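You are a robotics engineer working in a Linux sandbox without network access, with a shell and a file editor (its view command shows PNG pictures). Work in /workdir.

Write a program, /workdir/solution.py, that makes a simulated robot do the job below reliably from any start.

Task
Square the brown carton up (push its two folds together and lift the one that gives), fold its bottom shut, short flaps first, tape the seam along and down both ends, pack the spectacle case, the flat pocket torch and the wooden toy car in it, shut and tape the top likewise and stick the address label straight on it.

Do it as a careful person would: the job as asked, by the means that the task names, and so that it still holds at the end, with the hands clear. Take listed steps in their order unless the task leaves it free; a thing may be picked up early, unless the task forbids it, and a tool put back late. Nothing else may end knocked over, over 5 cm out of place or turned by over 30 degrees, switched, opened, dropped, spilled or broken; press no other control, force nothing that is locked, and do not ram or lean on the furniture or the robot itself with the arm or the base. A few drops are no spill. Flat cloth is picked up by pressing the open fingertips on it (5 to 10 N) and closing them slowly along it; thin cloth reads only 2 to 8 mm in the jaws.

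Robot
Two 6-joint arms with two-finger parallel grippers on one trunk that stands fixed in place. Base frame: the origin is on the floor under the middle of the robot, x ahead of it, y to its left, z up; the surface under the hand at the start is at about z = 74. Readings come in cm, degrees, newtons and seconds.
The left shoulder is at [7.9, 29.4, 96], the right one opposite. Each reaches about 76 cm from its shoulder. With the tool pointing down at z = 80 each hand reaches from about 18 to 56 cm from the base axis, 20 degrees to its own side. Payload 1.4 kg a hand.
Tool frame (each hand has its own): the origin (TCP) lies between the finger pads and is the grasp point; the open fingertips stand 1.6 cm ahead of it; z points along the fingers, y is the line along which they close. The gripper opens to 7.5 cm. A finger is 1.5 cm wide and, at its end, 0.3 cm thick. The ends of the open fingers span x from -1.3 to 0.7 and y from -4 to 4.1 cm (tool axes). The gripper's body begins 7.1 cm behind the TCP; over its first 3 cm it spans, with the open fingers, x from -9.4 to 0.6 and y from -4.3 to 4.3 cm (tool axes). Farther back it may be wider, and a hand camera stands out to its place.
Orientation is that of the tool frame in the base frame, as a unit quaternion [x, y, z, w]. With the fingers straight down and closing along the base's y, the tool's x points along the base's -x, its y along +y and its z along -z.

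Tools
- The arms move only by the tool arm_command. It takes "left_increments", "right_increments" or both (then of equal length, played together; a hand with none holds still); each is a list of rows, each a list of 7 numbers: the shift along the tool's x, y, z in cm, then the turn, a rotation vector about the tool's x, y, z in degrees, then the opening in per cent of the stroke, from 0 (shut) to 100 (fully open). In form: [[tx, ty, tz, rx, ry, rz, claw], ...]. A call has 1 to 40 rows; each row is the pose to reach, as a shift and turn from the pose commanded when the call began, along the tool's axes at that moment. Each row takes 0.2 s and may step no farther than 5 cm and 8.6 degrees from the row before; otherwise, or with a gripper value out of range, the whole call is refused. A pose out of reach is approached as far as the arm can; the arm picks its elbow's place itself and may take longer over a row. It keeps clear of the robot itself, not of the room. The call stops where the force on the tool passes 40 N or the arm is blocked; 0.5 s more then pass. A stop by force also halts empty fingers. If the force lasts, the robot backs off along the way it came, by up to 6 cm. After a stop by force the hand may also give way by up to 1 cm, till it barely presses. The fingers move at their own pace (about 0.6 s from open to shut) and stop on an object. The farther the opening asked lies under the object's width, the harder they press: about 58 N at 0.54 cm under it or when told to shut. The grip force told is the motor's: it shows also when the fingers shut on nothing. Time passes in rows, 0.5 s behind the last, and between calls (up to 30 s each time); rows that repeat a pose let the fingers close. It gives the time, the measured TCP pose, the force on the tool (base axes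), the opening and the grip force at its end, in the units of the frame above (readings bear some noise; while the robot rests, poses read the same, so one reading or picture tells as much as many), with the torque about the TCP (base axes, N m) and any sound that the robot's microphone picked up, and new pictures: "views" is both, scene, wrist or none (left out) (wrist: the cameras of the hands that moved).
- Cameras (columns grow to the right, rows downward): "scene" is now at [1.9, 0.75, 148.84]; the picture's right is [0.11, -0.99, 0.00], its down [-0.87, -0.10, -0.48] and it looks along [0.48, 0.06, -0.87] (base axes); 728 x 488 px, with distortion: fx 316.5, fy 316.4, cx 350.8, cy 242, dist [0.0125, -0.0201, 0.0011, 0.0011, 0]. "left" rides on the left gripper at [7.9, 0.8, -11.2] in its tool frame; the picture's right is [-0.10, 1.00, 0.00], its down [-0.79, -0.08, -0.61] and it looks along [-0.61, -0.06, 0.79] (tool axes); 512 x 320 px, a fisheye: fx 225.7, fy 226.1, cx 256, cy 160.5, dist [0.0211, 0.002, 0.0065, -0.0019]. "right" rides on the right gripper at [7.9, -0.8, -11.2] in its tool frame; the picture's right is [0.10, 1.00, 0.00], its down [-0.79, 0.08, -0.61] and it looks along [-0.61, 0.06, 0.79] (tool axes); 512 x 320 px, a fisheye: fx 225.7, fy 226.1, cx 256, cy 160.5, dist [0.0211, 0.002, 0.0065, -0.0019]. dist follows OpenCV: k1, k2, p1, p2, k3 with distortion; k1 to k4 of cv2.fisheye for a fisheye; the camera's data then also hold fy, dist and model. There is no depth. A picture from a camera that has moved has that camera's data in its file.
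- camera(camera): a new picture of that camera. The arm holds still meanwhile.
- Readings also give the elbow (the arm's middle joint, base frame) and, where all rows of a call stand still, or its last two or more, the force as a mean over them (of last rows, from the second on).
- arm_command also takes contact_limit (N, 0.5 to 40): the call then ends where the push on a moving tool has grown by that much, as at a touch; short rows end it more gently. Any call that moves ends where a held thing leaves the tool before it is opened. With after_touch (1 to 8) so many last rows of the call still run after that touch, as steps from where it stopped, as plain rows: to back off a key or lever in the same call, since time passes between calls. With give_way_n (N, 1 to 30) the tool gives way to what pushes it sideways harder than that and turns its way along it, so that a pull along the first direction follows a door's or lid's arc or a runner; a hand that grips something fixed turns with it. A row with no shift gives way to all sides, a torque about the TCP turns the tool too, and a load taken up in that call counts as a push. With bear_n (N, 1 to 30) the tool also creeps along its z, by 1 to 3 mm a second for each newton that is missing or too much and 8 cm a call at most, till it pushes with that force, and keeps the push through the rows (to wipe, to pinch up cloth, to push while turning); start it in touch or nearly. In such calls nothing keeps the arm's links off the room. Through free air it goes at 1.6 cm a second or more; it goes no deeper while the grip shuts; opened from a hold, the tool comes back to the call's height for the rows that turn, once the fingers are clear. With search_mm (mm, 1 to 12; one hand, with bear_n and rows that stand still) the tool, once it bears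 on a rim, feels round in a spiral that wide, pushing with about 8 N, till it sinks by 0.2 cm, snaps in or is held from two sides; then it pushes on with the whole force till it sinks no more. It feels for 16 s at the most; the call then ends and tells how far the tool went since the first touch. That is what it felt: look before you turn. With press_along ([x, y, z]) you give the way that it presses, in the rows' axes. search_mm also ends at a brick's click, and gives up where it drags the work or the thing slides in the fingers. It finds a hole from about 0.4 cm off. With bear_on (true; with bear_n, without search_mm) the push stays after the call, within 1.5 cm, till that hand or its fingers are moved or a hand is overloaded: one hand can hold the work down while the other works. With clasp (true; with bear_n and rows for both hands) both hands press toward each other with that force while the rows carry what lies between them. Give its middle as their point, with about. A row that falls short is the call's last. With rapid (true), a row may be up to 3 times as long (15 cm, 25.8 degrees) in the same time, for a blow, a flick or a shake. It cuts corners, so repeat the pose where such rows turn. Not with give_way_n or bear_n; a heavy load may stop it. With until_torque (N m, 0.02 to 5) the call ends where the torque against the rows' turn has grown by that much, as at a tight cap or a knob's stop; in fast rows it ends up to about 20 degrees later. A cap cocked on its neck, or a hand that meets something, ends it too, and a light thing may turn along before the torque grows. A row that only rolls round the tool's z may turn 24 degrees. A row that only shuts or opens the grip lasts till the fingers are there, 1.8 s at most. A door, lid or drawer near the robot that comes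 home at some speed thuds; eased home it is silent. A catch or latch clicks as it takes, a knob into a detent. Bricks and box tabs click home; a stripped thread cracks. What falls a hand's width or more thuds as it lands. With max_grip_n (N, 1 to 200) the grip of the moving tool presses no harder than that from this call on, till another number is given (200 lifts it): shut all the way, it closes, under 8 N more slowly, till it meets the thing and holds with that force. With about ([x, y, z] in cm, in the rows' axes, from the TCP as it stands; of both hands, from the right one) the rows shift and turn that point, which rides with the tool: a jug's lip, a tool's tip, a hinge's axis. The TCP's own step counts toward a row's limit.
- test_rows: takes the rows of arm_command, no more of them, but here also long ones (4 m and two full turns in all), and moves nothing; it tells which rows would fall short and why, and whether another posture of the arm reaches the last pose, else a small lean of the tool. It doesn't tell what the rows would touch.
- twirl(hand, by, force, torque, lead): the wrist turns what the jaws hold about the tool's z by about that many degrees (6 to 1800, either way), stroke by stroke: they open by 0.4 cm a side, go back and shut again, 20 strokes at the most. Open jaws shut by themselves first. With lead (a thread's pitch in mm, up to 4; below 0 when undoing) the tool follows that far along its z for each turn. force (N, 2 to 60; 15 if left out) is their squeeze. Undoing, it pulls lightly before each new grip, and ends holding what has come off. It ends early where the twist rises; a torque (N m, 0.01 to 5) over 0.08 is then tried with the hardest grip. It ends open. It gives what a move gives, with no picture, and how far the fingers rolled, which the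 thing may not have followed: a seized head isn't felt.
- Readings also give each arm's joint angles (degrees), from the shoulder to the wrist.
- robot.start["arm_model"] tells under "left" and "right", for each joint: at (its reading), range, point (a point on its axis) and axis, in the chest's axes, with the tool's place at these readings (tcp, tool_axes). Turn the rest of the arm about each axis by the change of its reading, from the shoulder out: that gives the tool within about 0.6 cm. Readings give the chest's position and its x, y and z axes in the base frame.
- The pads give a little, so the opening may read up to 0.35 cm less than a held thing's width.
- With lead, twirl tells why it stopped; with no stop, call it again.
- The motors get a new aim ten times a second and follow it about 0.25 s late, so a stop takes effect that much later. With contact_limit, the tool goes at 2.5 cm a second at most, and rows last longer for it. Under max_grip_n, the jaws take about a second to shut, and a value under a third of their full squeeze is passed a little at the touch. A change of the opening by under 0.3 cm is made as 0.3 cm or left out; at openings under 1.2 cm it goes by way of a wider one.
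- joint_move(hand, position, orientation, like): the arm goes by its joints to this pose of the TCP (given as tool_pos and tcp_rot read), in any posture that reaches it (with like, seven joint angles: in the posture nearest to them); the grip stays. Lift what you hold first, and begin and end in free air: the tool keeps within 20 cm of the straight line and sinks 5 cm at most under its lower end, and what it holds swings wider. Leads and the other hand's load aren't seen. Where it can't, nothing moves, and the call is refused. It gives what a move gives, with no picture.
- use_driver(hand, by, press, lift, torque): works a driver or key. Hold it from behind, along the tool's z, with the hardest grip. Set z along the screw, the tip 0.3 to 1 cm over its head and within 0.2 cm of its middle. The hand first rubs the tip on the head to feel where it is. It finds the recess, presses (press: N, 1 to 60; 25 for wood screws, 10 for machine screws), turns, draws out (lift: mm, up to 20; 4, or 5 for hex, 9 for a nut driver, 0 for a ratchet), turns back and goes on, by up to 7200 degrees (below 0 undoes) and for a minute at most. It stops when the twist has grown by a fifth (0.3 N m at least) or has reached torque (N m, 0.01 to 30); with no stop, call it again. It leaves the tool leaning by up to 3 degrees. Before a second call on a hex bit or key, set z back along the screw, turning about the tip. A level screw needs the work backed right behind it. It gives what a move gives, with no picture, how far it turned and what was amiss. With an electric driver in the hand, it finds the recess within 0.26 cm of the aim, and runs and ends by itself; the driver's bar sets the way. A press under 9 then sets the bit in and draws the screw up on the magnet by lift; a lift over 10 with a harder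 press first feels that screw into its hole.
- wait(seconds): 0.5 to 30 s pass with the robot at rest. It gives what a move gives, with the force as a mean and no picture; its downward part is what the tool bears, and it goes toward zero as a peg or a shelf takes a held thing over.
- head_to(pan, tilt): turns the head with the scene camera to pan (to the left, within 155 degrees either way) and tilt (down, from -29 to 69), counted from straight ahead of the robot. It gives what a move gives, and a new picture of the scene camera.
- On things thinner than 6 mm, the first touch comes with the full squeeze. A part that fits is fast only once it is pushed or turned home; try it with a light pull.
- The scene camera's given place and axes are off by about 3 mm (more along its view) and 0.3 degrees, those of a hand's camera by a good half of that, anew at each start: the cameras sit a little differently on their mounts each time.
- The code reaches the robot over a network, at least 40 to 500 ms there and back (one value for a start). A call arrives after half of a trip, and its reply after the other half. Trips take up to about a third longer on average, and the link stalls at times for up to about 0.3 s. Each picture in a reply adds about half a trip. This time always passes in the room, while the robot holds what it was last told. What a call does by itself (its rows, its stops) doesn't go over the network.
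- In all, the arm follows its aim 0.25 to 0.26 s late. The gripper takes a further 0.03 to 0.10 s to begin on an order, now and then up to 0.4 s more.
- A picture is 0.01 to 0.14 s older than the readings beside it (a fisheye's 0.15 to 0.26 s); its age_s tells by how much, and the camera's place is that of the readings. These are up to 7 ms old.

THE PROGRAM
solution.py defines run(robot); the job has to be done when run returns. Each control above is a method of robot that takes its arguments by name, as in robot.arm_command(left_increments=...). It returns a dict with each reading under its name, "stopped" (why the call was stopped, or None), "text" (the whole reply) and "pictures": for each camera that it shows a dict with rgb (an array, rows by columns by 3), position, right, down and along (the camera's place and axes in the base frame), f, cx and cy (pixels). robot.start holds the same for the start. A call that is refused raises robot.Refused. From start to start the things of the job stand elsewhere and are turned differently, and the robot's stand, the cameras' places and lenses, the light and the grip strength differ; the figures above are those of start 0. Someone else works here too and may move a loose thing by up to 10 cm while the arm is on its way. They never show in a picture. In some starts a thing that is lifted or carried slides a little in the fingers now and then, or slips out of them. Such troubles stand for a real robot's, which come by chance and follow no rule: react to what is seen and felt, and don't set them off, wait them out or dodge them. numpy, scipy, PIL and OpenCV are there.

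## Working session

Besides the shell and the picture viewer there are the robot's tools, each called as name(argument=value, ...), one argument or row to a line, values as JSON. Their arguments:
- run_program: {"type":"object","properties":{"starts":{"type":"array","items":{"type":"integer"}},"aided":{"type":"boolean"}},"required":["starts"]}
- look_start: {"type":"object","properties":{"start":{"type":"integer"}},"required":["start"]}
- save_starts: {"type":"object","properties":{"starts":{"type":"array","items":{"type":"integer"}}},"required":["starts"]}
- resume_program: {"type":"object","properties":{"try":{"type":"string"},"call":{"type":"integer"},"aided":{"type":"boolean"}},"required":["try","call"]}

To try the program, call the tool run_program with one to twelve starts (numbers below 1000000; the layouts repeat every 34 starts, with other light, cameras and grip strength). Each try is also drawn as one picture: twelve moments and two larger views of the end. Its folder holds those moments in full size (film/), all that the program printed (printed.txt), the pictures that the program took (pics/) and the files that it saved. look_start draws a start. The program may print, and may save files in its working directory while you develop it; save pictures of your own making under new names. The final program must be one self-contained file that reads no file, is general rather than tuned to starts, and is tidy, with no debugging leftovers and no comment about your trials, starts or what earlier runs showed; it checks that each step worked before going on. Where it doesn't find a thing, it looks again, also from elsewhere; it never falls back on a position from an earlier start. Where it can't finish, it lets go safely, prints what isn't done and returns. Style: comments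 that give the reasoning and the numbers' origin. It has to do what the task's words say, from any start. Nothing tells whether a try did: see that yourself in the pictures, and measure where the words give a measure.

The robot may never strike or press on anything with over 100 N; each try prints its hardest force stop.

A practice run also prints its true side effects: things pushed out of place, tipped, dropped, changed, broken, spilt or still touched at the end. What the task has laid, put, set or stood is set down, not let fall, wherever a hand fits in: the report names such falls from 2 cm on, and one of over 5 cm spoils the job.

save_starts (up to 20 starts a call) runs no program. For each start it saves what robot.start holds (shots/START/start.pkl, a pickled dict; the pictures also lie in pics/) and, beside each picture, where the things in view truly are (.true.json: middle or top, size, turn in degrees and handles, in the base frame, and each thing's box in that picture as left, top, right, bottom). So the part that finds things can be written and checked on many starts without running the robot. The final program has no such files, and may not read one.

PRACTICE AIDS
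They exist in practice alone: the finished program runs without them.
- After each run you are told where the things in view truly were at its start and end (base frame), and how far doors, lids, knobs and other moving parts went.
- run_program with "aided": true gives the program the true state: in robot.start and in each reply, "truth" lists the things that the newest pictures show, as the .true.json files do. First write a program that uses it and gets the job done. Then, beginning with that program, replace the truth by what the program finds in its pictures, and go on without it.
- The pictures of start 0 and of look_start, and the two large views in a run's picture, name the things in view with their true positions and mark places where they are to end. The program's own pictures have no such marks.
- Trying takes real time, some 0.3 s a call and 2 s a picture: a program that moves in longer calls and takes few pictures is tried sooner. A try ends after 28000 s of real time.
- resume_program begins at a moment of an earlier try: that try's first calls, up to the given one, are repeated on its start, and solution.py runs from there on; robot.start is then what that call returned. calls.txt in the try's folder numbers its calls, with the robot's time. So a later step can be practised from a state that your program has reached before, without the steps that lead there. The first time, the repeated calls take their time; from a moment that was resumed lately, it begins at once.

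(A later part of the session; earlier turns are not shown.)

run_program(
  starts=[0,1,3,8,9,17,20,22],
  aided=true,
)

```text
start 0: the program ran to its end; ended at 295 s after 135 calls; force stops 0; side effects: lost carton front bottom is still touched; picture: runs/072_start0/film.png
truly, at the start (base frame, cm): brown carton middle [37.0, -12.0, 74.2], turned -90.0 degrees; spectacle case middle [32.8, 26.2, 75.7], turned -44.0 degrees; brown carton inside top [32.5, -12.0, 82.3], turned -90.0 degrees; flat pocket torch middle [51.1, 25.9, 75.5], turned 157.0 degrees; wooden toy car middle [27.4, 6.9, 75.9], turned -165.0 degrees; address label middle [56.5, 13.0, 81.5], turned -90.0 degrees; brown carton left bottom flap middle [28.3, -9.0, 74.8], turned to 0.0 degrees (shut 90.0, open 0.0); brown carton front bottom flap middle [27.9, -12.0, 74.2], turned to 0.0 degrees (shut 90.0, open 0.0); brown carton left wall middle [37.0, -9.0, 74.8], turned to 2.0 degrees (shut 90.0, open 0.0); brown carton back bottom flap middle [27.9, -28.0, 75.1], turned to 0.0 degrees (shut 90.0, open 0.0); label feeder middle [59.1, 13.0, 77.7], turned -90.0 degrees; brown carton left top flap middle [45.7, -9.0, 74.8], turned to 0.0 degrees (shut 90.0, open 0.0); brown carton back wall middle [37.0, -28.0, 75.1], turned to 178.0 degrees (shut 90.0, open 0.0); brown carton front top flap middle [46.1, -12.0, 74.2], turned to 0.0 degrees (shut 90.0, open 0.0); brown carton back top flap middle [46.1, -28.0, 75.1], turned to 0.0 degrees (shut 90.0, open 0.0)
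truly, at the end (base frame, cm): brown carton middle [39.1, -28.0, 87.5], turned -58.0 degrees; spectacle case middle [32.8, 26.2, 75.7], turned -44.0 degrees; brown carton inside top [46.1, -23.6, 91.9], turned -58.0 degrees; flat pocket torch middle [51.1, 25.9, 75.5], turned 157.0 degrees; wooden toy car middle [27.4, 6.9, 75.9], turned -165.0 degrees; address label middle [56.5, 13.0, 81.5], turned -90.0 degrees; brown carton left bottom flap middle [41.6, -18.6, 96.2], turned to 1.5 degrees (shut 90.0, open 0.0); brown carton front bottom flap middle [39.3, -27.9, 96.7], turned to 1.1 degrees (shut 90.0, open 0.0); brown carton right bottom flap middle [53.3, -36.5, 95.9], turned to 14.1 degrees (shut 90.0, open 0.0); brown carton left wall middle [41.4, -18.5, 87.5], turned to 56.8 degrees (shut 90.0, open 0.0); brown carton right wall middle [53.1, -37.5, 87.3], turned to 56.8 degrees (shut 90.0, open 0.0); brown carton back bottom flap middle [55.9, -27.8, 96.3], turned to -6.0 degrees (shut 90.0, open 0.0); brown carton back wall middle [55.4, -28.0, 87.2], turned to 123.2 degrees (shut 90.0, open 0.0); brown carton left top flap middle [41.3, -18.5, 78.7], turned to -0.6 degrees (shut 90.0, open 0.0); brown carton front top flap middle [39.0, -27.9, 78.4], turned to 1.3 degrees (shut 90.0, open 0.0); brown carton right top flap middle [53.0, -37.4, 78.5], turned to 0.8 degrees (shut 90.0, open 0.0)
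truly, parts that move: brown carton left bottom flap turns from 90 (shut) to 0 (open) degrees: 0 at the start, -4.9 to 2.7 on the way, 1.5 at the end; brown carton front bottom flap turns from 90 (shut) to 0 (open) degrees: 0 at the start, -0.3 to 3 on the way, 1.1 at the end; brown carton left wall turns from 90 (shut) to 0 (open) degrees: 2 at the start, 2 to 132.7 on the way, 56.8 at the end; brown carton back bottom flap turns from 90 (shut) to 0 (open) degrees: 0 at the start, -10.1 to 5.5 on the way, -6 at the end; brown carton left top flap turns from 90 (shut) to 0 (open) degrees: 0 at the start, -0.6 to 0 on the way, -0.6 at the end; brown carton back wall turns from 90 (shut) to 0 (open) degrees: 178 at the start, 47.3 to 178 on the way, 123.2 at the end; brown carton front top flap turns from 90 (shut) to 0 (open) degrees: 0 at the start, 0 to 2.8 on the way, 1.3 at the end; brown carton back top flap turns from 90 (shut) to 0 (open) degrees: 0 at the start, -0.4 to 2.2 on the way, -0.4 at the end

start 1: the program ran to its end; ended at 353 s after 162 calls; force stops 0; side effects: lost carton left bottom is still touched; lost carton right bottom is still touched; picture: runs/072_start1/film.png
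truly, at the start (base frame, cm): brown carton middle [49.8, -10.0, 74.2], turned -83.0 degrees; spectacle case middle [57.0, 23.7, 75.7], turned -165.0 degrees; brown carton inside top [45.4, -10.5, 82.3], turned -83.0 degrees; flat pocket torch middle [46.6, 11.4, 75.5], turned -27.0 degrees; wooden toy car middle [31.8, 3.1, 75.9], turned -92.0 degrees; address label middle [66.5, 7.7, 81.5], turned -64.0 degrees; brown carton front bottom flap middle [40.7, -11.1, 74.2], turned to 0.0 degrees (shut 90.0, open 0.0); brown carton back bottom flap middle [42.6, -26.9, 75.1], turned to 0.0 degrees (shut 90.0, open 0.0); brown carton left bottom flap middle [40.8, -8.0, 74.8], turned to 0.0 degrees (shut 90.0, open 0.0); brown carton back wall middle [51.7, -25.9, 75.1], turned to 178.0 degrees (shut 90.0, open 0.0); brown carton left wall middle [49.4, -7.0, 74.8], turned to 2.0 degrees (shut 90.0, open 0.0); brown carton front top flap middle [58.9, -8.9, 74.2], turned to 0.0 degrees (shut 90.0, open 0.0); brown carton left top flap middle [58.1, -6.0, 74.8], turned to 0.0 degrees (shut 90.0, open 0.0); brown carton back top flap middle [60.7, -24.8, 75.1], turned to 0.0 degrees (shut 90.0, open 0.0); label feeder middle [68.9, 8.9, 77.7], turned -64.0 degrees; blue tape gun middle [45.8, -54.8, 76.9], turned 24.0 degrees
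truly, at the end (base frame, cm): brown carton middle [38.9, -27.8, 87.0], turned -68.0 degrees; spectacle case middle [57.0, 23.7, 75.7], turned -165.0 degrees; brown carton inside top [46.0, -24.9, 92.3], turned -68.0 degrees; flat pocket torch middle [43.3, 17.9, 75.5], turned -31.0 degrees; wooden toy car middle [30.8, 14.7, 75.9], turned -121.0 degrees; brown carton right bottom flap middle [49.1, -31.9, 91.3], turned to 108.0 degrees (shut 90.0, open 0.0); brown carton left bottom flap middle [41.5, -15.1, 96.6], turned to 1.1 degrees (shut 90.0, open 0.0); brown carton back wall middle [54.2, -22.3, 88.7], turned to 92.5 degrees (shut 90.0, open 0.0); brown carton back bottom flap middle [53.5, -22.6, 97.8], turned to -2.5 degrees (shut 90.0, open 0.0); brown carton right wall middle [50.8, -35.4, 87.9], turned to 87.5 degrees (shut 90.0, open 0.0); brown carton left wall middle [42.3, -14.7, 87.9], turned to 87.5 degrees (shut 90.0, open 0.0); brown carton front bottom flap middle [37.1, -28.5, 95.9], turned to -14.1 degrees (shut 90.0, open 0.0); brown carton back top flap middle [55.0, -21.9, 79.6], turned to 0.4 degrees (shut 90.0, open 0.0); brown carton front top flap middle [40.0, -27.3, 78.0], turned to 4.0 degrees (shut 90.0, open 0.0); brown carton left top flap middle [43.2, -14.3, 79.2], turned to -0.8 degrees (shut 90.0, open 0.0); carton leaflet middle [78.0, -22.7, 87.3], turned -89.0 degrees
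truly, parts that move: brown carton front bottom flap turns from 90 (shut) to 0 (open) degrees: 0 at the start, -34 to 3.4 on the way, -14.1 at the end; brown carton back bottom flap turns from 90 (shut) to 0 (open) degrees: 0 at the start, -13 to 0.2 on the way, -2.5 at the end; brown carton left bottom flap turns from 90 (shut) to 0 (open) degrees: 0 at the start, -0.3 to 11.6 on the way, 1.1 at the end; brown carton back wall turns from 90 (shut) to 0 (open) degrees: 178 at the start, 51.3 to 178 on the way, 92.5 at the end; brown carton left wall turns from 90 (shut) to 0 (open) degrees: 2 at the start, 2 to 128.7 on the way, 87.5 at the end; brown carton front top flap turns from 90 (shut) to 0 (open) degrees: 0 at the start, -2.4 to 4 on the way, 4 at the end; brown carton left top flap turns from 90 (shut) to 0 (open) degrees: 0 at the start, -0.9 to 0 on the way, -0.8 at the end; brown carton back top flap turns from 90 (shut) to 0 (open) degrees: 0 at the start, -0.5 to 1.5 on the way, 0.4 at the end

start 3: the program ran to its end; ended at 464 s after 218 calls; force stops 0; side effects: lost carton back bottom is still touched; lost carton front bottom is still touched; lost gun is still touched; picture: runs/072_start3/film.png
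truly, at the start (base frame, cm): brown carton middle [47.0, -17.0, 74.2], turned -90.0 degrees; spectacle case middle [41.6, 19.4, 75.7], turned -20.0 degrees; brown carton inside top [42.5, -17.0, 82.3], turned -90.0 degrees; flat pocket torch middle [54.1, 8.8, 75.5], turned -91.0 degrees; wooden toy car middle [31.1, 7.2, 75.9], turned 86.0 degrees; address label middle [66.5, 8.0, 81.5], turned -90.0 degrees; brown carton front bottom flap middle [37.9, -17.0, 74.2], turned to 0.0 degrees (shut 90.0, open 0.0); brown carton left bottom flap middle [38.3, -14.0, 74.8], turned to 0.0 degrees (shut 90.0, open 0.0); brown carton back bottom flap middle [37.9, -33.0, 75.1], turned to 0.0 degrees (shut 90.0, open 0.0); brown carton left wall middle [47.0, -14.0, 74.8], turned to 2.0 degrees (shut 90.0, open 0.0); brown carton back wall middle [47.0, -33.0, 75.1], turned to 178.0 degrees (shut 90.0, open 0.0); brown carton left top flap middle [55.7, -14.0, 74.8], turned to 0.0 degrees (shut 90.0, open 0.0); brown carton front top flap middle [56.1, -17.0, 74.2], turned to 0.0 degrees (shut 90.0, open 0.0); brown carton back top flap middle [56.1, -33.0, 75.1], turned to 0.0 degrees (shut 90.0, open 0.0)
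truly, at the end (base frame, cm): brown carton middle [27.5, -14.5, 87.2], turned -75.0 degrees; spectacle case middle [41.6, 19.4, 75.7], turned -20.0 degrees; flat pocket torch middle [54.1, 8.8, 75.5], turned -91.0 degrees; wooden toy car middle [31.1, 7.2, 75.9], turned 86.0 degrees; address label middle [66.5, 8.0, 81.5], turned -90.0 degrees; brown carton left bottom flap middle [33.5, -5.4, 91.7], turned to 90.0 degrees (shut 90.0, open 0.0); brown carton left wall middle [32.6, -1.7, 86.9], turned to 89.6 degrees (shut 90.0, open 0.0); blue tape gun middle [48.6, -62.2, 80.9], turned 17.0 degrees; brown carton front bottom flap middle [31.3, -13.3, 92.3], turned to 90.3 degrees (shut 90.0, open 0.0); brown carton back bottom flap middle [39.3, -11.3, 92.5], turned to 90.3 degrees (shut 90.0, open 0.0); brown carton back wall middle [43.4, -10.4, 87.6], turned to 90.4 degrees (shut 90.0, open 0.0); brown carton left top flap middle [32.9, -1.9, 78.2], turned to -1.4 degrees (shut 90.0, open 0.0); brown carton front top flap middle [28.0, -14.8, 78.1], turned to 1.1 degrees (shut 90.0, open 0.0); brown carton back top flap middle [43.6, -10.8, 78.5], turned to 1.7 degrees (shut 90.0, open 0.0); label feeder middle [69.1, 8.0, 77.7], turned -90.0 degrees
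truly, parts that move: brown carton front bottom flap turns from 90 (shut) to 0 (open) degrees: 0 at the start, -40.3 to 90.3 on the way, 90.3 at the end; brown carton left bottom flap turns from 90 (shut) to 0 (open) degrees: 0 at the start, 0 to 128.1 on the way, 90 at the end; brown carton back bottom flap turns from 90 (shut) to 0 (open) degrees: 0 at the start, -14.1 to 90.3 on the way, 90.3 at the end; brown carton left wall turns from 90 (shut) to 0 (open) degrees: 2 at the start, 2 to 132.5 on the way, 89.6 at the end; brown carton back wall turns from 90 (shut) to 0 (open) degrees: 178 at the start, 47.5 to 178 on the way, 90.4 at the end; brown carton left top flap turns from 90 (shut) to 0 (open) degrees: 0 at the start, -2.7 to 0 on the way, -1.4 at the end; brown carton front top flap turns from 90 (shut) to 0 (open) degrees: 0 at the start, -3.1 to 5 on the way, 1.1 at the end; brown carton back top flap turns from 90 (shut) to 0 (open) degrees: 0 at the start, -1.7 to 2.6 on the way, 1.7 at the end

start 8: the program ran to its end; ended at 211 s after 102 calls; force stops 0; side effects: lost carton back bottom is still touched; picture: runs/072_start8/film.png
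truly, at the start (base frame, cm): brown carton middle [52.0, -17.0, 74.2], turned -90.0 degrees; spectacle case middle [45.7, 24.6, 75.7], turned 23.0 degrees; brown carton inside top [47.5, -17.0, 82.3], turned -90.0 degrees; flat pocket torch middle [55.4, -1.6, 75.5], turned -163.0 degrees; wooden toy car middle [50.3, 13.2, 75.9], turned -11.0 degrees; address label middle [71.5, 8.0, 81.5], turned -90.0 degrees; brown carton left bottom flap middle [43.3, -14.0, 74.8], turned to 0.0 degrees (shut 90.0, open 0.0); brown carton front bottom flap middle [42.9, -17.0, 74.2], turned to 0.0 degrees (shut 90.0, open 0.0); brown carton back bottom flap middle [42.9, -33.0, 75.1], turned to 0.0 degrees (shut 90.0, open 0.0); brown carton left wall middle [52.0, -14.0, 74.8], turned to 2.0 degrees (shut 90.0, open 0.0); brown carton back wall middle [52.0, -33.0, 75.1], turned to 178.0 degrees (shut 90.0, open 0.0); brown carton left top flap middle [60.7, -14.0, 74.8], turned to 0.0 degrees (shut 90.0, open 0.0); brown carton front top flap middle [61.1, -17.0, 74.2], turned to 0.0 degrees (shut 90.0, open 0.0); brown carton back top flap middle [61.1, -33.0, 75.1], turned to 0.0 degrees (shut 90.0, open 0.0)
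truly, at the end (base frame, cm): brown carton middle [40.7, -13.5, 87.2], turned -56.0 degrees; spectacle case middle [45.7, 24.6, 75.7], turned 23.0 degrees; brown carton inside top [47.5, -8.9, 91.6], turned -56.0 degrees; flat pocket torch middle [38.9, 4.9, 75.5], turned -144.0 degrees; wooden toy car middle [45.6, 15.7, 75.9], turned -9.0 degrees; address label middle [71.5, 8.0, 81.5], turned -90.0 degrees; brown carton back bottom flap middle [56.6, -18.3, 96.2], turned to -8.0 degrees (shut 90.0, open 0.0); brown carton back wall middle [56.1, -18.6, 87.1], turned to 143.6 degrees (shut 90.0, open 0.0); brown carton front bottom flap middle [40.8, -13.5, 96.3], turned to 0.1 degrees (shut 90.0, open 0.0); brown carton left bottom flap middle [42.4, -6.8, 95.9], turned to 0.1 degrees (shut 90.0, open 0.0); brown carton left wall middle [42.4, -6.8, 87.2], turned to 36.4 degrees (shut 90.0, open 0.0); brown carton back top flap middle [56.2, -18.6, 78.0], turned to -0.5 degrees (shut 90.0, open 0.0); brown carton right top flap middle [54.5, -25.3, 78.4], turned to 1.0 degrees (shut 90.0, open 0.0); brown carton front top flap middle [40.8, -13.5, 78.0], turned to 1.4 degrees (shut 90.0, open 0.0); brown carton left top flap middle [42.4, -6.7, 78.4], turned to -1.5 degrees (shut 90.0, open 0.0); label feeder middle [74.1, 8.0, 77.7], turned -90.0 degrees
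truly, parts that move: brown carton left bottom flap turns from 90 (shut) to 0 (open) degrees: 0 at the start, 0 to 2.2 on the way, 0.1 at the end; brown carton front bottom flap turns from 90 (shut) to 0 (open) degrees: 0 at the start, -0.3 to 0.1 on the way, 0.1 at the end; brown carton back bottom flap turns from 90 (shut) to 0 (open) degrees: 0 at the start, -15.2 to 0.2 on the way, -8 at the end; brown carton left wall turns from 90 (shut) to 0 (open) degrees: 2 at the start, 2 to 101.8 on the way, 36.4 at the end; brown carton back wall turns from 90 (shut) to 0 (open) degrees: 178 at the start, 78.2 to 178 on the way, 143.6 at the end; brown carton left top flap turns from 90 (shut) to 0 (open) degrees: 0 at the start, -2.2 to 0.1 on the way, -1.5 at the end; brown carton front top flap turns from 90 (shut) to 0 (open) degrees: 0 at the start, 0 to 2.9 on the way, 1.4 at the end; brown carton back top flap turns from 90 (shut) to 0 (open) degrees: 0 at the start, -0.5 to 0.1 on the way, -0.5 at the end

start 9: the program ran to its end; ended at 305 s after 123 calls; force stops 0; side effects: none; picture: runs/072_start9/film.png
truly, at the start (base frame, cm): brown carton middle [34.7, -10.1, 74.2], turned -88.0 degrees; spectacle case middle [27.8, 28.4, 75.7], turned 161.0 degrees; brown carton inside top [30.3, -10.3, 82.3], turned -88.0 degrees; flat pocket torch middle [48.2, 21.3, 75.5], turned 55.0 degrees; wooden toy car middle [35.1, 13.2, 75.9], turned -26.0 degrees; address label middle [59.4, 11.4, 81.5], turned -82.0 degrees; brown carton left bottom flap middle [25.9, -7.4, 74.8], turned to 0.0 degrees (shut 90.0, open 0.0); brown carton front bottom flap middle [25.6, -10.4, 74.2], turned to 0.0 degrees (shut 90.0, open 0.0); brown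 carton left wall middle [34.6, -7.1, 74.8], turned to 2.0 degrees (shut 90.0, open 0.0); brown carton left top flap middle [43.4, -6.8, 74.8], turned to 0.0 degrees (shut 90.0, open 0.0); brown carton back bottom flap middle [26.2, -26.4, 75.1], turned to 0.0 degrees (shut 90.0, open 0.0); brown carton front top flap middle [43.9, -9.8, 74.2], turned to 0.0 degrees (shut 90.0, open 0.0); brown carton back wall middle [35.3, -26.1, 75.1], turned to 178.0 degrees (shut 90.0, open 0.0); label feeder middle [62.0, 11.8, 77.7], turned -82.0 degrees; brown carton back top flap middle [44.4, -25.8, 75.1], turned to 0.0 degrees (shut 90.0, open 0.0)
truly, at the end (base frame, cm): brown carton middle [39.5, -32.2, 87.1], turned -79.0 degrees; spectacle case middle [27.8, 28.4, 75.7], turned 161.0 degrees; brown carton inside top [47.5, -30.6, 91.6], turned -79.0 degrees; flat pocket torch middle [48.2, 21.3, 75.5], turned 55.0 degrees; wooden toy car middle [35.1, 13.2, 75.9], turned -26.0 degrees; address label middle [59.4, 11.4, 81.5], turned -82.0 degrees; brown carton left wall middle [45.4, -20.2, 87.1], turned to 85.5 degrees (shut 90.0, open 0.0); brown carton left bottom flap middle [45.5, -20.9, 95.8], turned to 9.9 degrees (shut 90.0, open 0.0); brown carton left top flap middle [45.4, -20.1, 78.4], turned to -1.2 degrees (shut 90.0, open 0.0); brown carton front bottom flap middle [38.3, -32.4, 96.1], turned to -17.1 degrees (shut 90.0, open 0.0); brown carton front top flap middle [39.5, -32.2, 78.0], turned to 0.3 degrees (shut 90.0, open 0.0); brown carton back wall middle [55.7, -30.2, 87.1], turned to 94.5 degrees (shut 90.0, open 0.0); brown carton back bottom flap middle [56.0, -30.1, 96.3], turned to -4.6 degrees (shut 90.0, open 0.0); brown carton back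 top flap middle [55.6, -30.2, 78.0], turned to 1.7 degrees (shut 90.0, open 0.0); brown carton right wall middle [49.8, -42.2, 87.1], turned to 85.5 degrees (shut 90.0, open 0.0); brown carton right top flap middle [49.7, -42.1, 78.4], turned to 1.0 degrees (shut 90.0, open 0.0)
truly, parts that move: brown carton left bottom flap turns from 90 (shut) to 0 (open) degrees: 0 at the start, -3 to 24.8 on the way, 9.9 at the end; brown carton front bottom flap turns from 90 (shut) to 0 (open) degrees: 0 at the start, -37.7 to 0.1 on the way, -17.1 at the end; brown carton left wall turns from 90 (shut) to 0 (open) degrees: 2 at the start, 2 to 128 on the way, 85.5 at the end; brown carton left top flap turns from 90 (shut) to 0 (open) degrees: 0 at the start, -1.6 to 0 on the way, -1.2 at the end; brown carton back bottom flap turns from 90 (shut) to 0 (open) degrees: 0 at the start, -23.5 to 0 on the way, -4.6 at the end; brown carton front top flap turns from 90 (shut) to 0 (open) degrees: 0 at the start, -4.3 to 5.3 on the way, 0.3 at the end; brown carton back wall turns from 90 (shut) to 0 (open) degrees: 178 at the start, 52 to 178 on the way, 94.5 at the end; brown carton back top flap turns from 90 (shut) to 0 (open) degrees: 0 at the start, -3.4 to 2.4 on the way, 1.7 at the end

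start 17: the program ran to its end; ended at 909 s after 413 calls; force stops 0; side effects: none; picture: runs/072_start17/film.png
truly, at the start (base frame, cm): brown carton middle [38.9, -14.5, 74.2], turned -73.0 degrees; spectacle case middle [38.2, 25.8, 75.7], turned -132.0 degrees; brown carton inside top [34.6, -15.8, 82.3], turned -73.0 degrees; flat pocket torch middle [45.1, 8.0, 75.5], turned 57.0 degrees; wooden toy car middle [31.4, 5.1, 75.9], turned -76.0 degrees; address label middle [54.1, 25.2, 81.5], turned -127.0 degrees; brown carton left bottom flap middle [29.6, -14.2, 74.8], turned to 0.0 degrees (shut 90.0, open 0.0); brown carton front bottom flap middle [30.1, -17.2, 74.2], turned to 0.0 degrees (shut 90.0, open 0.0); brown carton left wall middle [38.0, -11.6, 74.8], turned to 2.0 degrees (shut 90.0, open 0.0); brown carton left top flap middle [46.4, -9.1, 74.8], turned to 0.0 degrees (shut 90.0, open 0.0); brown carton front top flap middle [47.6, -11.9, 74.2], turned to 0.0 degrees (shut 90.0, open 0.0); brown carton back bottom flap middle [34.7, -32.5, 75.1], turned to 0.0 degrees (shut 90.0, open 0.0); brown carton back wall middle [43.5, -29.8, 75.1], turned to 178.0 degrees (shut 90.0, open 0.0); brown carton back top flap middle [52.2, -27.2, 75.1], turned to 0.0 degrees (shut 90.0, open 0.0); label feeder middle [56.1, 23.6, 77.7], turned -127.0 degrees; blue tape gun middle [42.6, -52.7, 76.9], turned 10.0 degrees
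truly, at the end (base frame, cm): brown carton middle [39.9, -28.2, 87.1], turned -56.0 degrees; spectacle case middle [38.2, 25.8, 75.7], turned -132.0 degrees; flat pocket torch middle [43.2, 9.2, 75.5], turned -2.0 degrees; wooden toy car middle [30.9, 11.9, 75.9], turned -153.0 degrees; blue tape gun middle [40.5, -63.3, 76.9], turned 5.0 degrees; brown carton front bottom flap middle [43.3, -25.9, 92.2], turned to 90.3 degrees (shut 90.0, open 0.0)
truly, parts that move: brown carton left bottom flap turns from 90 (shut) to 0 (open) degrees: 0 at the start, 0 to 129.9 on the way, 90 at the end; brown carton front bottom flap turns from 90 (shut) to 0 (open) degrees: 0 at the start, -38.8 to 90.3 on the way, 90.3 at the end; brown carton left wall turns from 90 (shut) to 0 (open) degrees: 2 at the start, 2 to 133.5 on the way, 89.3 at the end; brown carton left top flap turns from 90 (shut) to 0 (open) degrees: 0 at the start, 0 to 0 on the way, 0 at the end; brown carton front top flap turns from 90 (shut) to 0 (open) degrees: 0 at the start, -1.4 to 4.4 on the way, 1.6 at the end; brown carton back bottom flap turns from 90 (shut) to 0 (open) degrees: 0 at the start, -8.3 to 90.3 on the way, 90.3 at the end; brown carton back wall turns from 90 (shut) to 0 (open) degrees: 178 at the start, 46.5 to 178 on the way, 90.7 at the end; brown carton back top flap turns from 90 (shut) to 0 (open) degrees: 0 at the start, -0.8 to 2.2 on the way, 1.5 at the end

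start 20: the program ran to its end; ended at 231 s after 96 calls; force stops 1, the hardest at 42 N; side effects: lost carton left is still touched; lost carton front bottom is still touched; picture: runs/072_start20/film.png
truly, at the start (base frame, cm): brown carton middle [47.2, -10.7, 74.2], turned -68.0 degrees; spectacle case middle [44.3, 32.7, 75.7], turned 171.0 degrees; brown carton inside top [43.0, -12.4, 82.3], turned -68.0 degrees; flat pocket torch middle [54.4, 11.1, 75.5], turned 144.0 degrees; wooden toy car middle [40.5, 12.3, 75.9], turned 93.0 degrees; address label middle [67.2, 21.6, 81.5], turned -82.0 degrees; brown carton left bottom flap middle [37.9, -11.2, 74.8], turned to 0.0 degrees (shut 90.0, open 0.0); brown carton front bottom flap middle [38.7, -14.2, 74.2], turned to 0.0 degrees (shut 90.0, open 0.0); brown carton left wall middle [46.0, -7.9, 74.8], turned to 2.0 degrees (shut 90.0, open 0.0); brown carton back bottom flap middle [44.8, -28.9, 75.1], turned to 0.0 degrees (shut 90.0, open 0.0); brown carton left top flap middle [54.1, -4.6, 74.8], turned to 0.0 degrees (shut 90.0, open 0.0); brown carton front top flap middle [55.6, -7.2, 74.2], turned to 0.0 degrees (shut 90.0, open 0.0); brown carton back wall middle [53.3, -25.5, 75.1], turned to 178.0 degrees (shut 90.0, open 0.0); brown carton back top flap middle [61.7, -22.0, 75.1], turned to 0.0 degrees (shut 90.0, open 0.0)
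truly, at the end (base frame, cm): brown carton middle [40.5, -30.7, 87.8], turned -58.0 degrees; spectacle case middle [44.3, 32.7, 75.7], turned 171.0 degrees; brown carton inside top [47.3, -26.1, 92.3], turned -58.0 degrees; flat pocket torch middle [54.4, 11.1, 75.5], turned 144.0 degrees; wooden toy car middle [44.8, 21.1, 75.9], turned 96.0 degrees; brown carton left bottom flap middle [41.7, -17.0, 95.8], turned to 1.3 degrees (shut 90.0, open 0.0); brown carton left wall middle [41.9, -17.4, 87.1], turned to 85.8 degrees (shut 90.0, open 0.0); brown carton front bottom flap middle [40.4, -30.0, 97.0], turned to 3.1 degrees (shut 90.0, open 0.0); brown carton right bottom flap middle [51.6, -32.6, 94.3], turned to 71.3 degrees (shut 90.0, open 0.0); brown carton right wall middle [53.6, -36.4, 88.6], turned to 85.8 degrees (shut 90.0, open 0.0); brown carton left top flap middle [42.2, -17.9, 78.3], turned to -1.0 degrees (shut 90.0, open 0.0); brown carton back bottom flap middle [55.1, -22.3, 96.9], turned to -6.3 degrees (shut 90.0, open 0.0); brown carton back wall middle [55.0, -23.1, 87.9], turned to 94.3 degrees (shut 90.0, open 0.0); brown carton front top flap middle [41.0, -31.1, 78.7], turned to 3.6 degrees (shut 90.0, open 0.0); brown carton right top flap middle [53.8, -36.9, 79.9], turned to 0.9 degrees (shut 90.0, open 0.0); brown carton back top flap middle [55.4, -23.6, 78.8], turned to -1.7 degrees (shut 90.0, open 0.0)
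truly, parts that move: brown carton left bottom flap turns from 90 (shut) to 0 (open) degrees: 0 at the start, -3.3 to 1.3 on the way, 1.3 at the end; brown carton front bottom flap turns from 90 (shut) to 0 (open) degrees: 0 at the start, -2.5 to 3.1 on the way, 3.1 at the end; brown carton left wall turns from 90 (shut) to 0 (open) degrees: 2 at the start, 2 to 128.6 on the way, 85.8 at the end; brown carton back bottom flap turns from 90 (shut) to 0 (open) degrees: 0 at the start, -13.5 to 0 on the way, -6.3 at the end; brown carton left top flap turns from 90 (shut) to 0 (open) degrees: 0 at the start, -1 to 0 on the way, -1 at the end; brown carton front top flap turns from 90 (shut) to 0 (open) degrees: 0 at the start, 0 to 3.6 on the way, 3.6 at the end; brown carton back wall turns from 90 (shut) to 0 (open) degrees: 178 at the start, 51.4 to 178 on the way, 94.3 at the end; brown carton back top flap turns from 90 (shut) to 0 (open) degrees: 0 at the start, -1.7 to 3.4 on the way, -1.7 at the end

start 22: the program ran to its end; ended at 413 s after 175 calls; force stops 0; side effects: none; picture: runs/072_start22/film.png
truly, at the start (base frame, cm): brown carton middle [35.2, -26.7, 74.2], turned -87.0 degrees; spectacle case middle [49.2, 10.9, 75.7], turned 88.0 degrees; brown carton inside top [30.7, -27.0, 82.3], turned -87.0 degrees; flat pocket torch middle [44.0, -3.9, 75.5], turned -33.0 degrees; wooden toy car middle [30.1, 5.4, 75.9], turned 115.0 degrees; address label middle [60.7, -11.5, 81.5], turned -64.0 degrees; brown carton left bottom flap middle [26.3, -24.2, 74.8], turned to 0.0 degrees (shut 90.0, open 0.0); brown carton front bottom flap middle [26.1, -27.3, 74.2], turned to 0.0 degrees (shut 90.0, open 0.0); brown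 carton left wall middle [35.0, -23.7, 74.8], turned to 2.0 degrees (shut 90.0, open 0.0); brown carton left top flap middle [43.7, -23.2, 74.8], turned to 0.0 degrees (shut 90.0, open 0.0); brown carton back bottom flap middle [27.0, -43.2, 75.1], turned to 0.0 degrees (shut 90.0, open 0.0); brown carton front top flap middle [44.3, -26.2, 74.2], turned to 0.0 degrees (shut 90.0, open 0.0); brown carton back wall middle [36.1, -42.7, 75.1], turned to 178.0 degrees (shut 90.0, open 0.0); brown carton back top flap middle [45.2, -42.1, 75.1], turned to 0.0 degrees (shut 90.0, open 0.0); label feeder middle [63.0, -10.3, 77.7], turned -64.0 degrees
truly, at the end (base frame, cm): brown carton middle [43.1, -27.1, 74.2], turned -106.0 degrees; spectacle case middle [49.2, 10.9, 75.7], turned 88.0 degrees; brown carton inside top [38.8, -25.9, 82.3], turned -106.0 degrees; flat pocket torch middle [37.9, 10.8, 75.5], turned 118.0 degrees; wooden toy car middle [30.1, 5.4, 75.9], turned 115.0 degrees; address label middle [60.7, -11.5, 81.5], turned -64.0 degrees; brown carton front bottom flap middle [34.3, -24.6, 74.2], turned to 0.1 degrees (shut 90.0, open 0.0); brown carton left bottom flap middle [35.5, -21.8, 75.0], turned to 0.3 degrees (shut 90.0, open 0.0); brown carton back bottom flap middle [29.8, -39.9, 75.4], turned to 0.4 degrees (shut 90.0, open 0.0); brown carton left wall middle [43.9, -24.2, 75.0], turned to 3.2 degrees (shut 90.0, open 0.0); brown carton back wall middle [38.6, -42.5, 75.4], turned to 176.8 degrees (shut 90.0, open 0.0); brown carton front top flap middle [51.8, -29.7, 74.2], turned to 0.4 degrees (shut 90.0, open 0.0); brown carton left top flap middle [52.3, -26.7, 75.0], turned to 0.0 degrees (shut 90.0, open 0.0); brown carton back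 top flap middle [47.4, -45.0, 75.4], turned to 0.0 degrees (shut 90.0, open 0.0); label feeder middle [63.0, -10.3, 77.7], turned -64.0 degrees
truly, parts that move: brown carton left bottom flap turns from 90 (shut) to 0 (open) degrees: 0 at the start, 0 to 1 on the way, 0.3 at the end; brown carton front bottom flap turns from 90 (shut) to 0 (open) degrees: 0 at the start, 0 to 0.1 on the way, 0.1 at the end; brown carton left wall turns from 90 (shut) to 0 (open) degrees: 2 at the start, 2 to 54 on the way, 3.2 at the end; brown carton left top flap turns from 90 (shut) to 0 (open) degrees: 0 at the start, 0 to 0 on the way, 0 at the end; brown carton back bottom flap turns from 90 (shut) to 0 (open) degrees: 0 at the start, 0 to 0.4 on the way, 0.4 at the end; brown carton front top flap turns from 90 (shut) to 0 (open) degrees: 0 at the start, 0 to 0.8 on the way, 0.4 at the end; brown carton back wall turns from 90 (shut) to 0 (open) degrees: 178 at the start, 126 to 178 on the way, 176.8 at the end; brown carton back top flap turns from 90 (shut) to 0 (open) degrees: 0 at the start, 0 to 0 on the way, 0 at the end
```

```bash
cd /workdir; ./show 072 190 16
```

```text
## 072_start0
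   seen [ 45.7 -23.   87. ] -59 90 moved [ 0.1 -0. ] err [ 0.2  0.4 -0. ] 0 true shear [91.3] tilt 90
== bend_right_flap #100 t214 cpu24
   seen [ 45.2 -22.7  87. ] -55 86 moved [-0.5  0.2] err [ 0.3  0.3 -0. ] 0 true shear [86.8] tilt 90
   seen [ 45.2 -22.8  87. ] -55 86 moved [ 0. -0.] err [ 0.3  0.3 -0. ] 0 true shear [86.8] tilt 90
== iron_right_flap #106 t235 cpu24
   seen [ 45.1 -22.5  87. ] -56 90 moved [-0.1  0.3] err [ 0.6 -0.  -0. ] -1 true shear [87.2] tilt 90
   seen [ 45.  -22.6  87. ] -56 90 moved [-0.  -0.1] err [ 0.6 -0.1 -0. ] -1 true shear [87.2] tilt 90
   seen [ 45.8 -22.5  87. ] -59 90 moved [0.7 0.1] err [ 0.6 -0.1 -0. ] -1 true shear [88.3] tilt 90
   seen [ 45.9 -22.9  87. ] -57 90 moved [-0.1  0.1] err [ 0.4  0.1 -0.2] 0 true shear [88.5] tilt 90
== push_left_flap #118 t264 cpu26
   seen [ 50.8 -30.2  87. ] -40 90 moved [ 4.9 -7.3] err [ 6.7 -8.6 -0.5] 18 true shear [58.6] tilt 90
  plan -1.5 take a long flap (90, -1) l mate@3=-1.5
   seen [ 50.6 -30.3  87. ] -44 90 moved [-0.2 -0.1] err [ 6.1 -8.2 -0.5] 14 true shear [58.7] tilt 90
   carton not seen
   carton not seen
FAILED Failed('lost sight of the carton') ['shut_end:1928', 'pinch_long_flap:1834', 'grasp_flap:1612', 'see_again:1576']
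## 072_start1
== iron_right_flap #130 t282 cpu14
   seen [ 45.3 -24.2  87. ] -51 90 moved [ 0.1 -0.4] err [ 0.6  0.4 -0. ] 0 true shear [87.4] tilt 90
   seen [ 45.4 -24.3  87. ] -51 90 moved [ 0.1 -0.1] err [ 0.7  0.2 -0. ] 0 true shear [87.4] tilt 90
   seen [ 45.5 -24.1  87. ] -49 90 moved [0.1 0.2] err [ 0.8  0.1 -0.2] 0 true shear [86.4] tilt 90
   seen [ 45.7 -22.9  87. ] -57 90 moved [-0.3  0.1] err [ 0.7  0.3 -0.2] -1 true shear [86.4] tilt 90
== push_left_flap #142 t314 cpu16
   seen [ 46.5 -22.4  87. ] -60 90 moved [0.8 0.5] err [ 1.2  0.4 -1.7] -2 true shear [85.7] tilt 90
   seen [ 46.3 -22.5  87. ] -61 90 moved [-0.1 -0.1] err [ 1.1  0.5 -1.5] -3 true shear [85.4] tilt 90
   seen [ 46.2 -22.4  87. ] -60 90 moved [-0.1  0. ] err [ 1.1  0.4 -1.5] -2 true shear [85.4] tilt 90
== spread_near_flap #157 t337 cpu17
   seen [ 47.7 -23.   87. ] -64 90 moved [ 1.5 -0.5] err [ 0.8  1.1 -0.9] -2 true shear [86.6] tilt 87
  plan -0.3 hold the short flaps (16, 20, 1) r q5=-115@0=0.4
#160 t347 r [ 48.8 -27.2  92.6] e [0.4 0.1 0.6] 2 F [-1.  1.  3.] w 0.0  the right wrist leant on something, up to 7 N
== hold_short_flaps #160 t347 cpu18
#161 t349 l [ 48.1 -11.3  97.5] e [1.5 1.  0.6] 9 F [ 1.  0. -0.] w 0.0 stopped in row 7 (left hand): the held thing left the tool; the commanded pose is now the  the right wrist leant on so
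FAILED Stopped('a move was stopped: stopped in row 7 (left hand): the held thing left the tool; the commanded pose is now the measured one') ['shut_end:1932']
## 072_start17
   seen [ 46.1 -23.2  87. ] -56 90 moved [-0.  -0.4] err [-0.4  0.1 -0. ] 1 true shear [] tilt 90
   seen [ 46.1 -22.9  87. ] -57 90 moved [0.  0.3] err [-0.4  0.5 -0. ] 0 true shear [89.4] tilt 90
   seen [ 46.1 -22.9  87. ] -57 90 moved [0.  0.3] err [-0.5  0.5 -0. ] 0 true shear [89.4] tilt 90
== press_long_flaps #329 t698 cpu28
   heard 340 snap, rip, rip
   heard 353 snap
== draw_tape #355 t763 cpu29
   seen [ 46.  -23.3  87. ] -55 90 moved [-0.1 -0.3] err [-0.5  0.2 -0. ] 1 true shear [] tilt 90
   seen [ 46.1 -23.2  87. ] -56 90 moved [0.1 0. ] err [-0.4  0.3 -0. ] 0 true shear [89.4] tilt 90
   seen [ 46.1 -23.1  87. ] -56 90 moved [0.  0.2] err [-0.5  0.5 -0. ] 0 true shear [89.4] tilt 90
== press_long_flaps #377 t813 cpu30
   heard 396 snap
   heard 401 snap
== draw_tape #403 t878 cpu31
   seen [ 46.2 -23.5  87. ] -55 90 moved [ 0.1 -0.4] err [-0.4  0.1 -0. ] 1 true shear [] tilt 90
FAILED Failed('the tape does not cover the seam') ['tape_seam:2055']
## 072_start20
== stand_up #56 t116 cpu7
   seen [ 45.4 -18.6  87. ] -57 54 moved [ 0.5 -1.8] err [ 0.4  0.1 -0.5] 0 true shear [54.5] tilt 92
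   seen [ 45.6 -18.7  87. ] -57 54 moved [ 0.2 -0.1] err [ 0.5  0.  -0.5] 0 true shear [54.5] tilt 92
   seen [ 45.6 -23.5  87. ] -55 88 moved [-0.4 -0.5] err [ 0.5  0.  -0. ] -1 true shear [87.1] tilt 90
== set_square #70 t156 cpu9
   seen [ 45.5 -23.4  87. ] -55 88 moved [-0.1  0.1] err [ 0.5  0.1 -0. ] -1 true shear [87.1] tilt 90
== bend_right_flap #79 t183 cpu10
   seen [ 45.3 -24.1  87. ] -51 85 moved [-0.4 -0.6] err [ 0.4  0.2 -0. ] -1 true shear [85.4] tilt 90
   seen [ 45.3 -24.1  87. ] -51 85 moved [0. 0.] err [ 0.4  0.2 -0. ] -1 true shear [85.4] tilt 90
== iron_right_flap #85 t205 cpu11
   seen [ 45.6 -24.3  87. ] -53 90 moved [ 0.3 -0.2] err [ 0.6 -0.  -0. ] -1 true shear [87.5] tilt 90
   seen [ 45.6 -24.3  87. ] -53 90 moved [ 0. -0.] err [ 0.7 -0.  -0. ] -1 true shear [87.5] tilt 90
   seen [ 45.5 -24.2  87. ] -52 90 moved [-0.1  0.1] err [ 0.6 -0.  -0.2] -1 true shear [86.7] tilt 90
   seen [ 45.8 -23.   87. ] -57 90 moved [-0.2 -0. ] err [ 0.7  0.  -0.2] -2 true shear [86.2] tilt 91
#95 t228 l [ 37.4 -18.6  93.5] e [-1.4  0.2  4.5] 7 F [ 1.  6. 15.] w 0.0 stopped in row 16 (left hand): the force on the tool passed its limit at 42 N (the reading stopped in row 16 (left h
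FAILED Stopped('a move was stopped: stopped in row 16 (left hand): the force on the tool passed its limit at 42 N (the readings are from after the stop); the commanded pose is now the measur
## 072_start22
   seen [ 39.6 -32.3  74.9] -122 -4 moved [0.6 0.8] err [-0.7 -0.7  1.1] 1 true shear [2.8] tilt 0
  plan -0.1 reach the carton's folds ((28, 50, 0, 3), (28, 0, 0, 3)) l label@7=1.0 r own@3=2.8
   seen [ 41.2 -32.5  76.7] -121 17 moved [ 0.9 -0.9] err [-0.3 -0.6 -0. ] 0 true shear [17.4] tilt 0
#165 t390 l [ 44.7 -14.9  77.2] e [ 0.6  1.  -0.3] 3 F [4. 2. 3.] w 0.0  right hand out of reach, approached as far as the arm can: row 1 (row 1: the arm would meet the robot's body; short b
#165 t390 r [ 27.9 -47.   75.5] e [ 0.4 -1.2 -0.5] 5 F [-2. -3.  1.] w 0.0  right hand out of reach, approached as far as the arm can: row 1 (row 1: the arm would meet the robot's body; shor
#166 t391 l [ 44.6 -14.9  77.2] e [ 2.  -0.7 -0. ] 3 F [ 5. -1.  1.] w 0.0  right hand out of reach, approached as far as the arm can: row 1 (row 1: the arm would meet the robot's body; shor
#166 t391 r [ 27.9 -47.   75.5] e [ 2.4 -3.2 -0.9] 5 F [-2. -4.  1.] w 0.0  right hand out of reach, approached as far as the arm can: row 1 (row 1: the arm would meet the robot's body; shor
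#167 t392 l [ 44.4 -14.7  77.1] e [ 3.2 -2.3  0.1] 4 F [-0.  4. -0.] w 0.0  right hand out of reach, approached as far as the arm can: row 1 (row 1: the arm would meet the robot's body; shor
#167 t392 r [ 27.9 -47.   75.5] e [ 4.3 -5.1 -1.3] 5 F [-2. -3. -1.] w 0.0  right hand out of reach, approached as far as the arm can: row 1 (row 1: the arm would meet the robot's body; shor
#168 t394 l [ 44.4 -14.7  77.1] e [ 2.7 -3.2  0.7] 2 F [2. 3. 0.] w 0.0  right hand out of reach, approached as far as the arm can: row 1 (row 1: the arm would meet the robot's body; short b
#168 t394 r [ 27.9 -47.   75.5] e [ 4.3 -4.1 -1.3] 3 F [-2. -3.  1.] w 0.0  right hand out of reach, approached as far as the arm can: row 1 (row 1: the arm would meet the robot's body; shor
== slide_carton #168 t394 cpu59
   seen [ 40.7 -33.7  76.8] -118 18 moved [ 2.4 -4.3] err [-0.2 -0.7 -0. ] 0 true shear [18.0] tilt 0
== square_up #170 t396 cpu59
  plan -1.8 stand the carton up (5, 7, -75, -1) l work6/ball23@3=-1.3
FAILED Failed('the left arm does not get through') ['stand_up:1672', 'grasp_flap:1605', 'arrive:1599', 'travel:638']
## 072_start3
== press_long_flaps #144 t323 cpu15
#163 t369 r [ 34.7  -2.1 106.5] e [ 0.2 -1.1 -0.1] 3 F [ 0. -2. -2.] w 2.18  right hand out of reach, approached as far as the arm can: row 12 (row 12: the arm would meet the other arm; shor
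#164 t370 r [ 34.7  -2.1 106.5] e [ 0.6 -1.9  0.9] 2 F [ 0. -4. -2.] w 2.18  right hand out of reach, approached as far as the arm can: row 1 (row 1: the arm would meet the other arm; short 
== draw_tape #176 t390 cpu15
   seen [ 33.3 -12.4  87. ] -66 90 moved [-12.9  10.3] err [-0.2  0.  -0. ] 1 true shear [] tilt 90
   seen [ 33.2 -12.2  87. ] -67 90 moved [-0.   0.2] err [-0.2  0.3 -0. ] 0 true shear [90.7] tilt 90
   seen [ 33.5 -11.8  87. ] -71 90 moved [0.3 0.6] err [0.1 0.6 0.1] -1 true shear [90.6] tilt 86
   seen [ 34.1 -12.1  87. ] -69 90 moved [0.8 0.3] err [-0.4  0.3 -0. ] 1 true shear [90.4] tilt 90
   seen [ 34.1 -12.1  87. ] -69 90 moved [ 0. -0.] err [-0.3  0.3 -0. ] 1 true shear [90.4] tilt 90
   seen [ 35.2 -12.1  87. ] -75 90 moved [ 1.1 -0.1] err [ 0.1  0.3 -0.2] 1 true shear [89.9] tilt 88
   seen [ 35.7 -12.4  87. ] -76 90 moved [ 1.6 -0.4] err [-0.2  0.4 -0. ] -1 true shear [89.5] tilt 90
   seen [ 35.7 -12.5  87. ] -76 90 moved [ 0. -0.] err [-0.1  0.4 -0. ] -1 true shear [89.5] tilt 90
   seen [ 35.6 -12.3  87. ] -76 90 moved [-0.1  0.2] err [ 0.2  0.2 -0.2] -1 true shear [89.6] tilt 88
== press_long_flaps #217 t459 cpu18
  plan -4.5 hold the carton for the tape (6, 20, -125, -90) l q3=108@0=-4.1
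FAILED Failed('found no way to hold the carton for the tape') ['tape_seam:2049', 'draw_tape:1985', 'pin_plan:1972']
## 072_start8
== survey #3 t8 cpu1
== moved flat pocket torch #15 t37 cpu2
   seen [ 52.2 -23.   74.7] -91 2 moved [0.2 0.8] err [ 0.1  0.5 -0. ] 0 true shear [2.0] tilt 0
   seen [ 52.1 -19.2  80.4] -92 49 moved [-0.1  3.1] err [ 0.   0.4 -0. ] 0 true shear [48.5] tilt 0
== square_up #74 t151 cpu4
   seen [ 52.1 -19.4  80.2] -92 47 moved [-0.1 -0.3] err [-0.   0.4 -0. ] 0 true shear [45.8] tilt 0
   seen [ 52.3 -17.   79.4] -91 39 moved [0.2 2.5] err [ 0.1  0.4 -0. ] 0 true shear [39.2] tilt 0
   seen [ 52.3 -17.   79.5] -91 40 moved [-0.  0.] err [ 0.1  0.4 -0. ] 0 true shear [39.2] tilt 0
   seen [ 52.2 -17.   79.2] -91 38 moved [-0.1 -0.1] err [ 0.   0.4 -0. ] 0 true shear [37.4] tilt 0
   seen [ 52.2 -17.   79.3] -92 38 moved [ 0. -0.] err [ 0.1  0.4 -0. ] -1 true shear [37.4] tilt 0
== stand_up #94 t194 cpu6
   seen [ 51.1 -12.   87. ] -56 3 moved [5.  3.6] err [ 0.4  0.7 -0. ] 0 true shear [6.1] tilt 90
   carton not seen
   carton not seen
FAILED Failed('lost sight of the carton') ['set_square:1718', 'steer:1706', 'see_again:1576']
## 072_start9
   seen [ 43.3 -22.2  87. ] -72 85 moved [-0.1  0.1] err [ 0.5 -0.2 -0. ] -1 true shear [83.2] tilt 90
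== iron_right_flap #85 t219 cpu21
   seen [ 43.6 -21.9  87. ] -75 90 moved [0.3 0.3] err [ 0.4  0.  -0. ] -1 true shear [87.5] tilt 90
   seen [ 43.6 -21.8  87. ] -75 90 moved [-0.   0.1] err [ 0.4  0.1 -0. ] -1 true shear [87.5] tilt 90
   seen [ 44.2 -22.2  87. ] -76 90 moved [ 0.6 -0.4] err [ 0.5 -0.4 -0.2] -2 true shear [84.8] tilt 90
   seen [ 42.5 -25.3  87. ] -61 90 moved [ 1.5 -0.3] err [ 1.3 -0.6 -0.2] -1 true shear [84.5] tilt 86
   seen [ 42.5 -25.1  87. ] -61 90 moved [-0.   0.1] err [ 1.4 -0.5 -0.2] -1 true shear [84.5] tilt 86
== push_left_flap #99 t255 cpu24
   seen [ 42.4 -22.5  87. ] -66 90 moved [-0.1  2.6] err [-1.3  2.4 -1.2] -3 true shear [99.6] tilt 94
   seen [ 41.1 -25.1  87. ] -61 90 moved [-1.3 -2.5] err [ 0.3 -0.2 -0.7] -2 true shear [84.9] tilt 91
   seen [ 40.9 -25.1  87. ] -61 90 moved [-0.2 -0.1] err [ 0.3 -0.3 -0.7] -2 true shear [84.9] tilt 91
== spread_near_flap #115 t277 cpu25
   seen [ 43.7 -27.5  87. ] -63 90 moved [ 2.8 -2.4] err [ 1.  -0.8 -0.5] -1 true shear [86.3] tilt 89
== hold_short_flaps #118 t286 cpu25
#122 t301 l [ 39.  -16.5  93.9] e [-0.2 -0.3  0.6] 2 F [ 0. -0.  1.] w 0.0 stopped in row 15 (left hand): the held thing left the tool; the commanded pose is now the stopped in row 15 (left 
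FAILED Stopped('a move was stopped: stopped in row 15 (left hand): the held thing left the tool; the commanded pose is now the measured one') ['shut_end:1936', 'finish_long_flap:1873']
```

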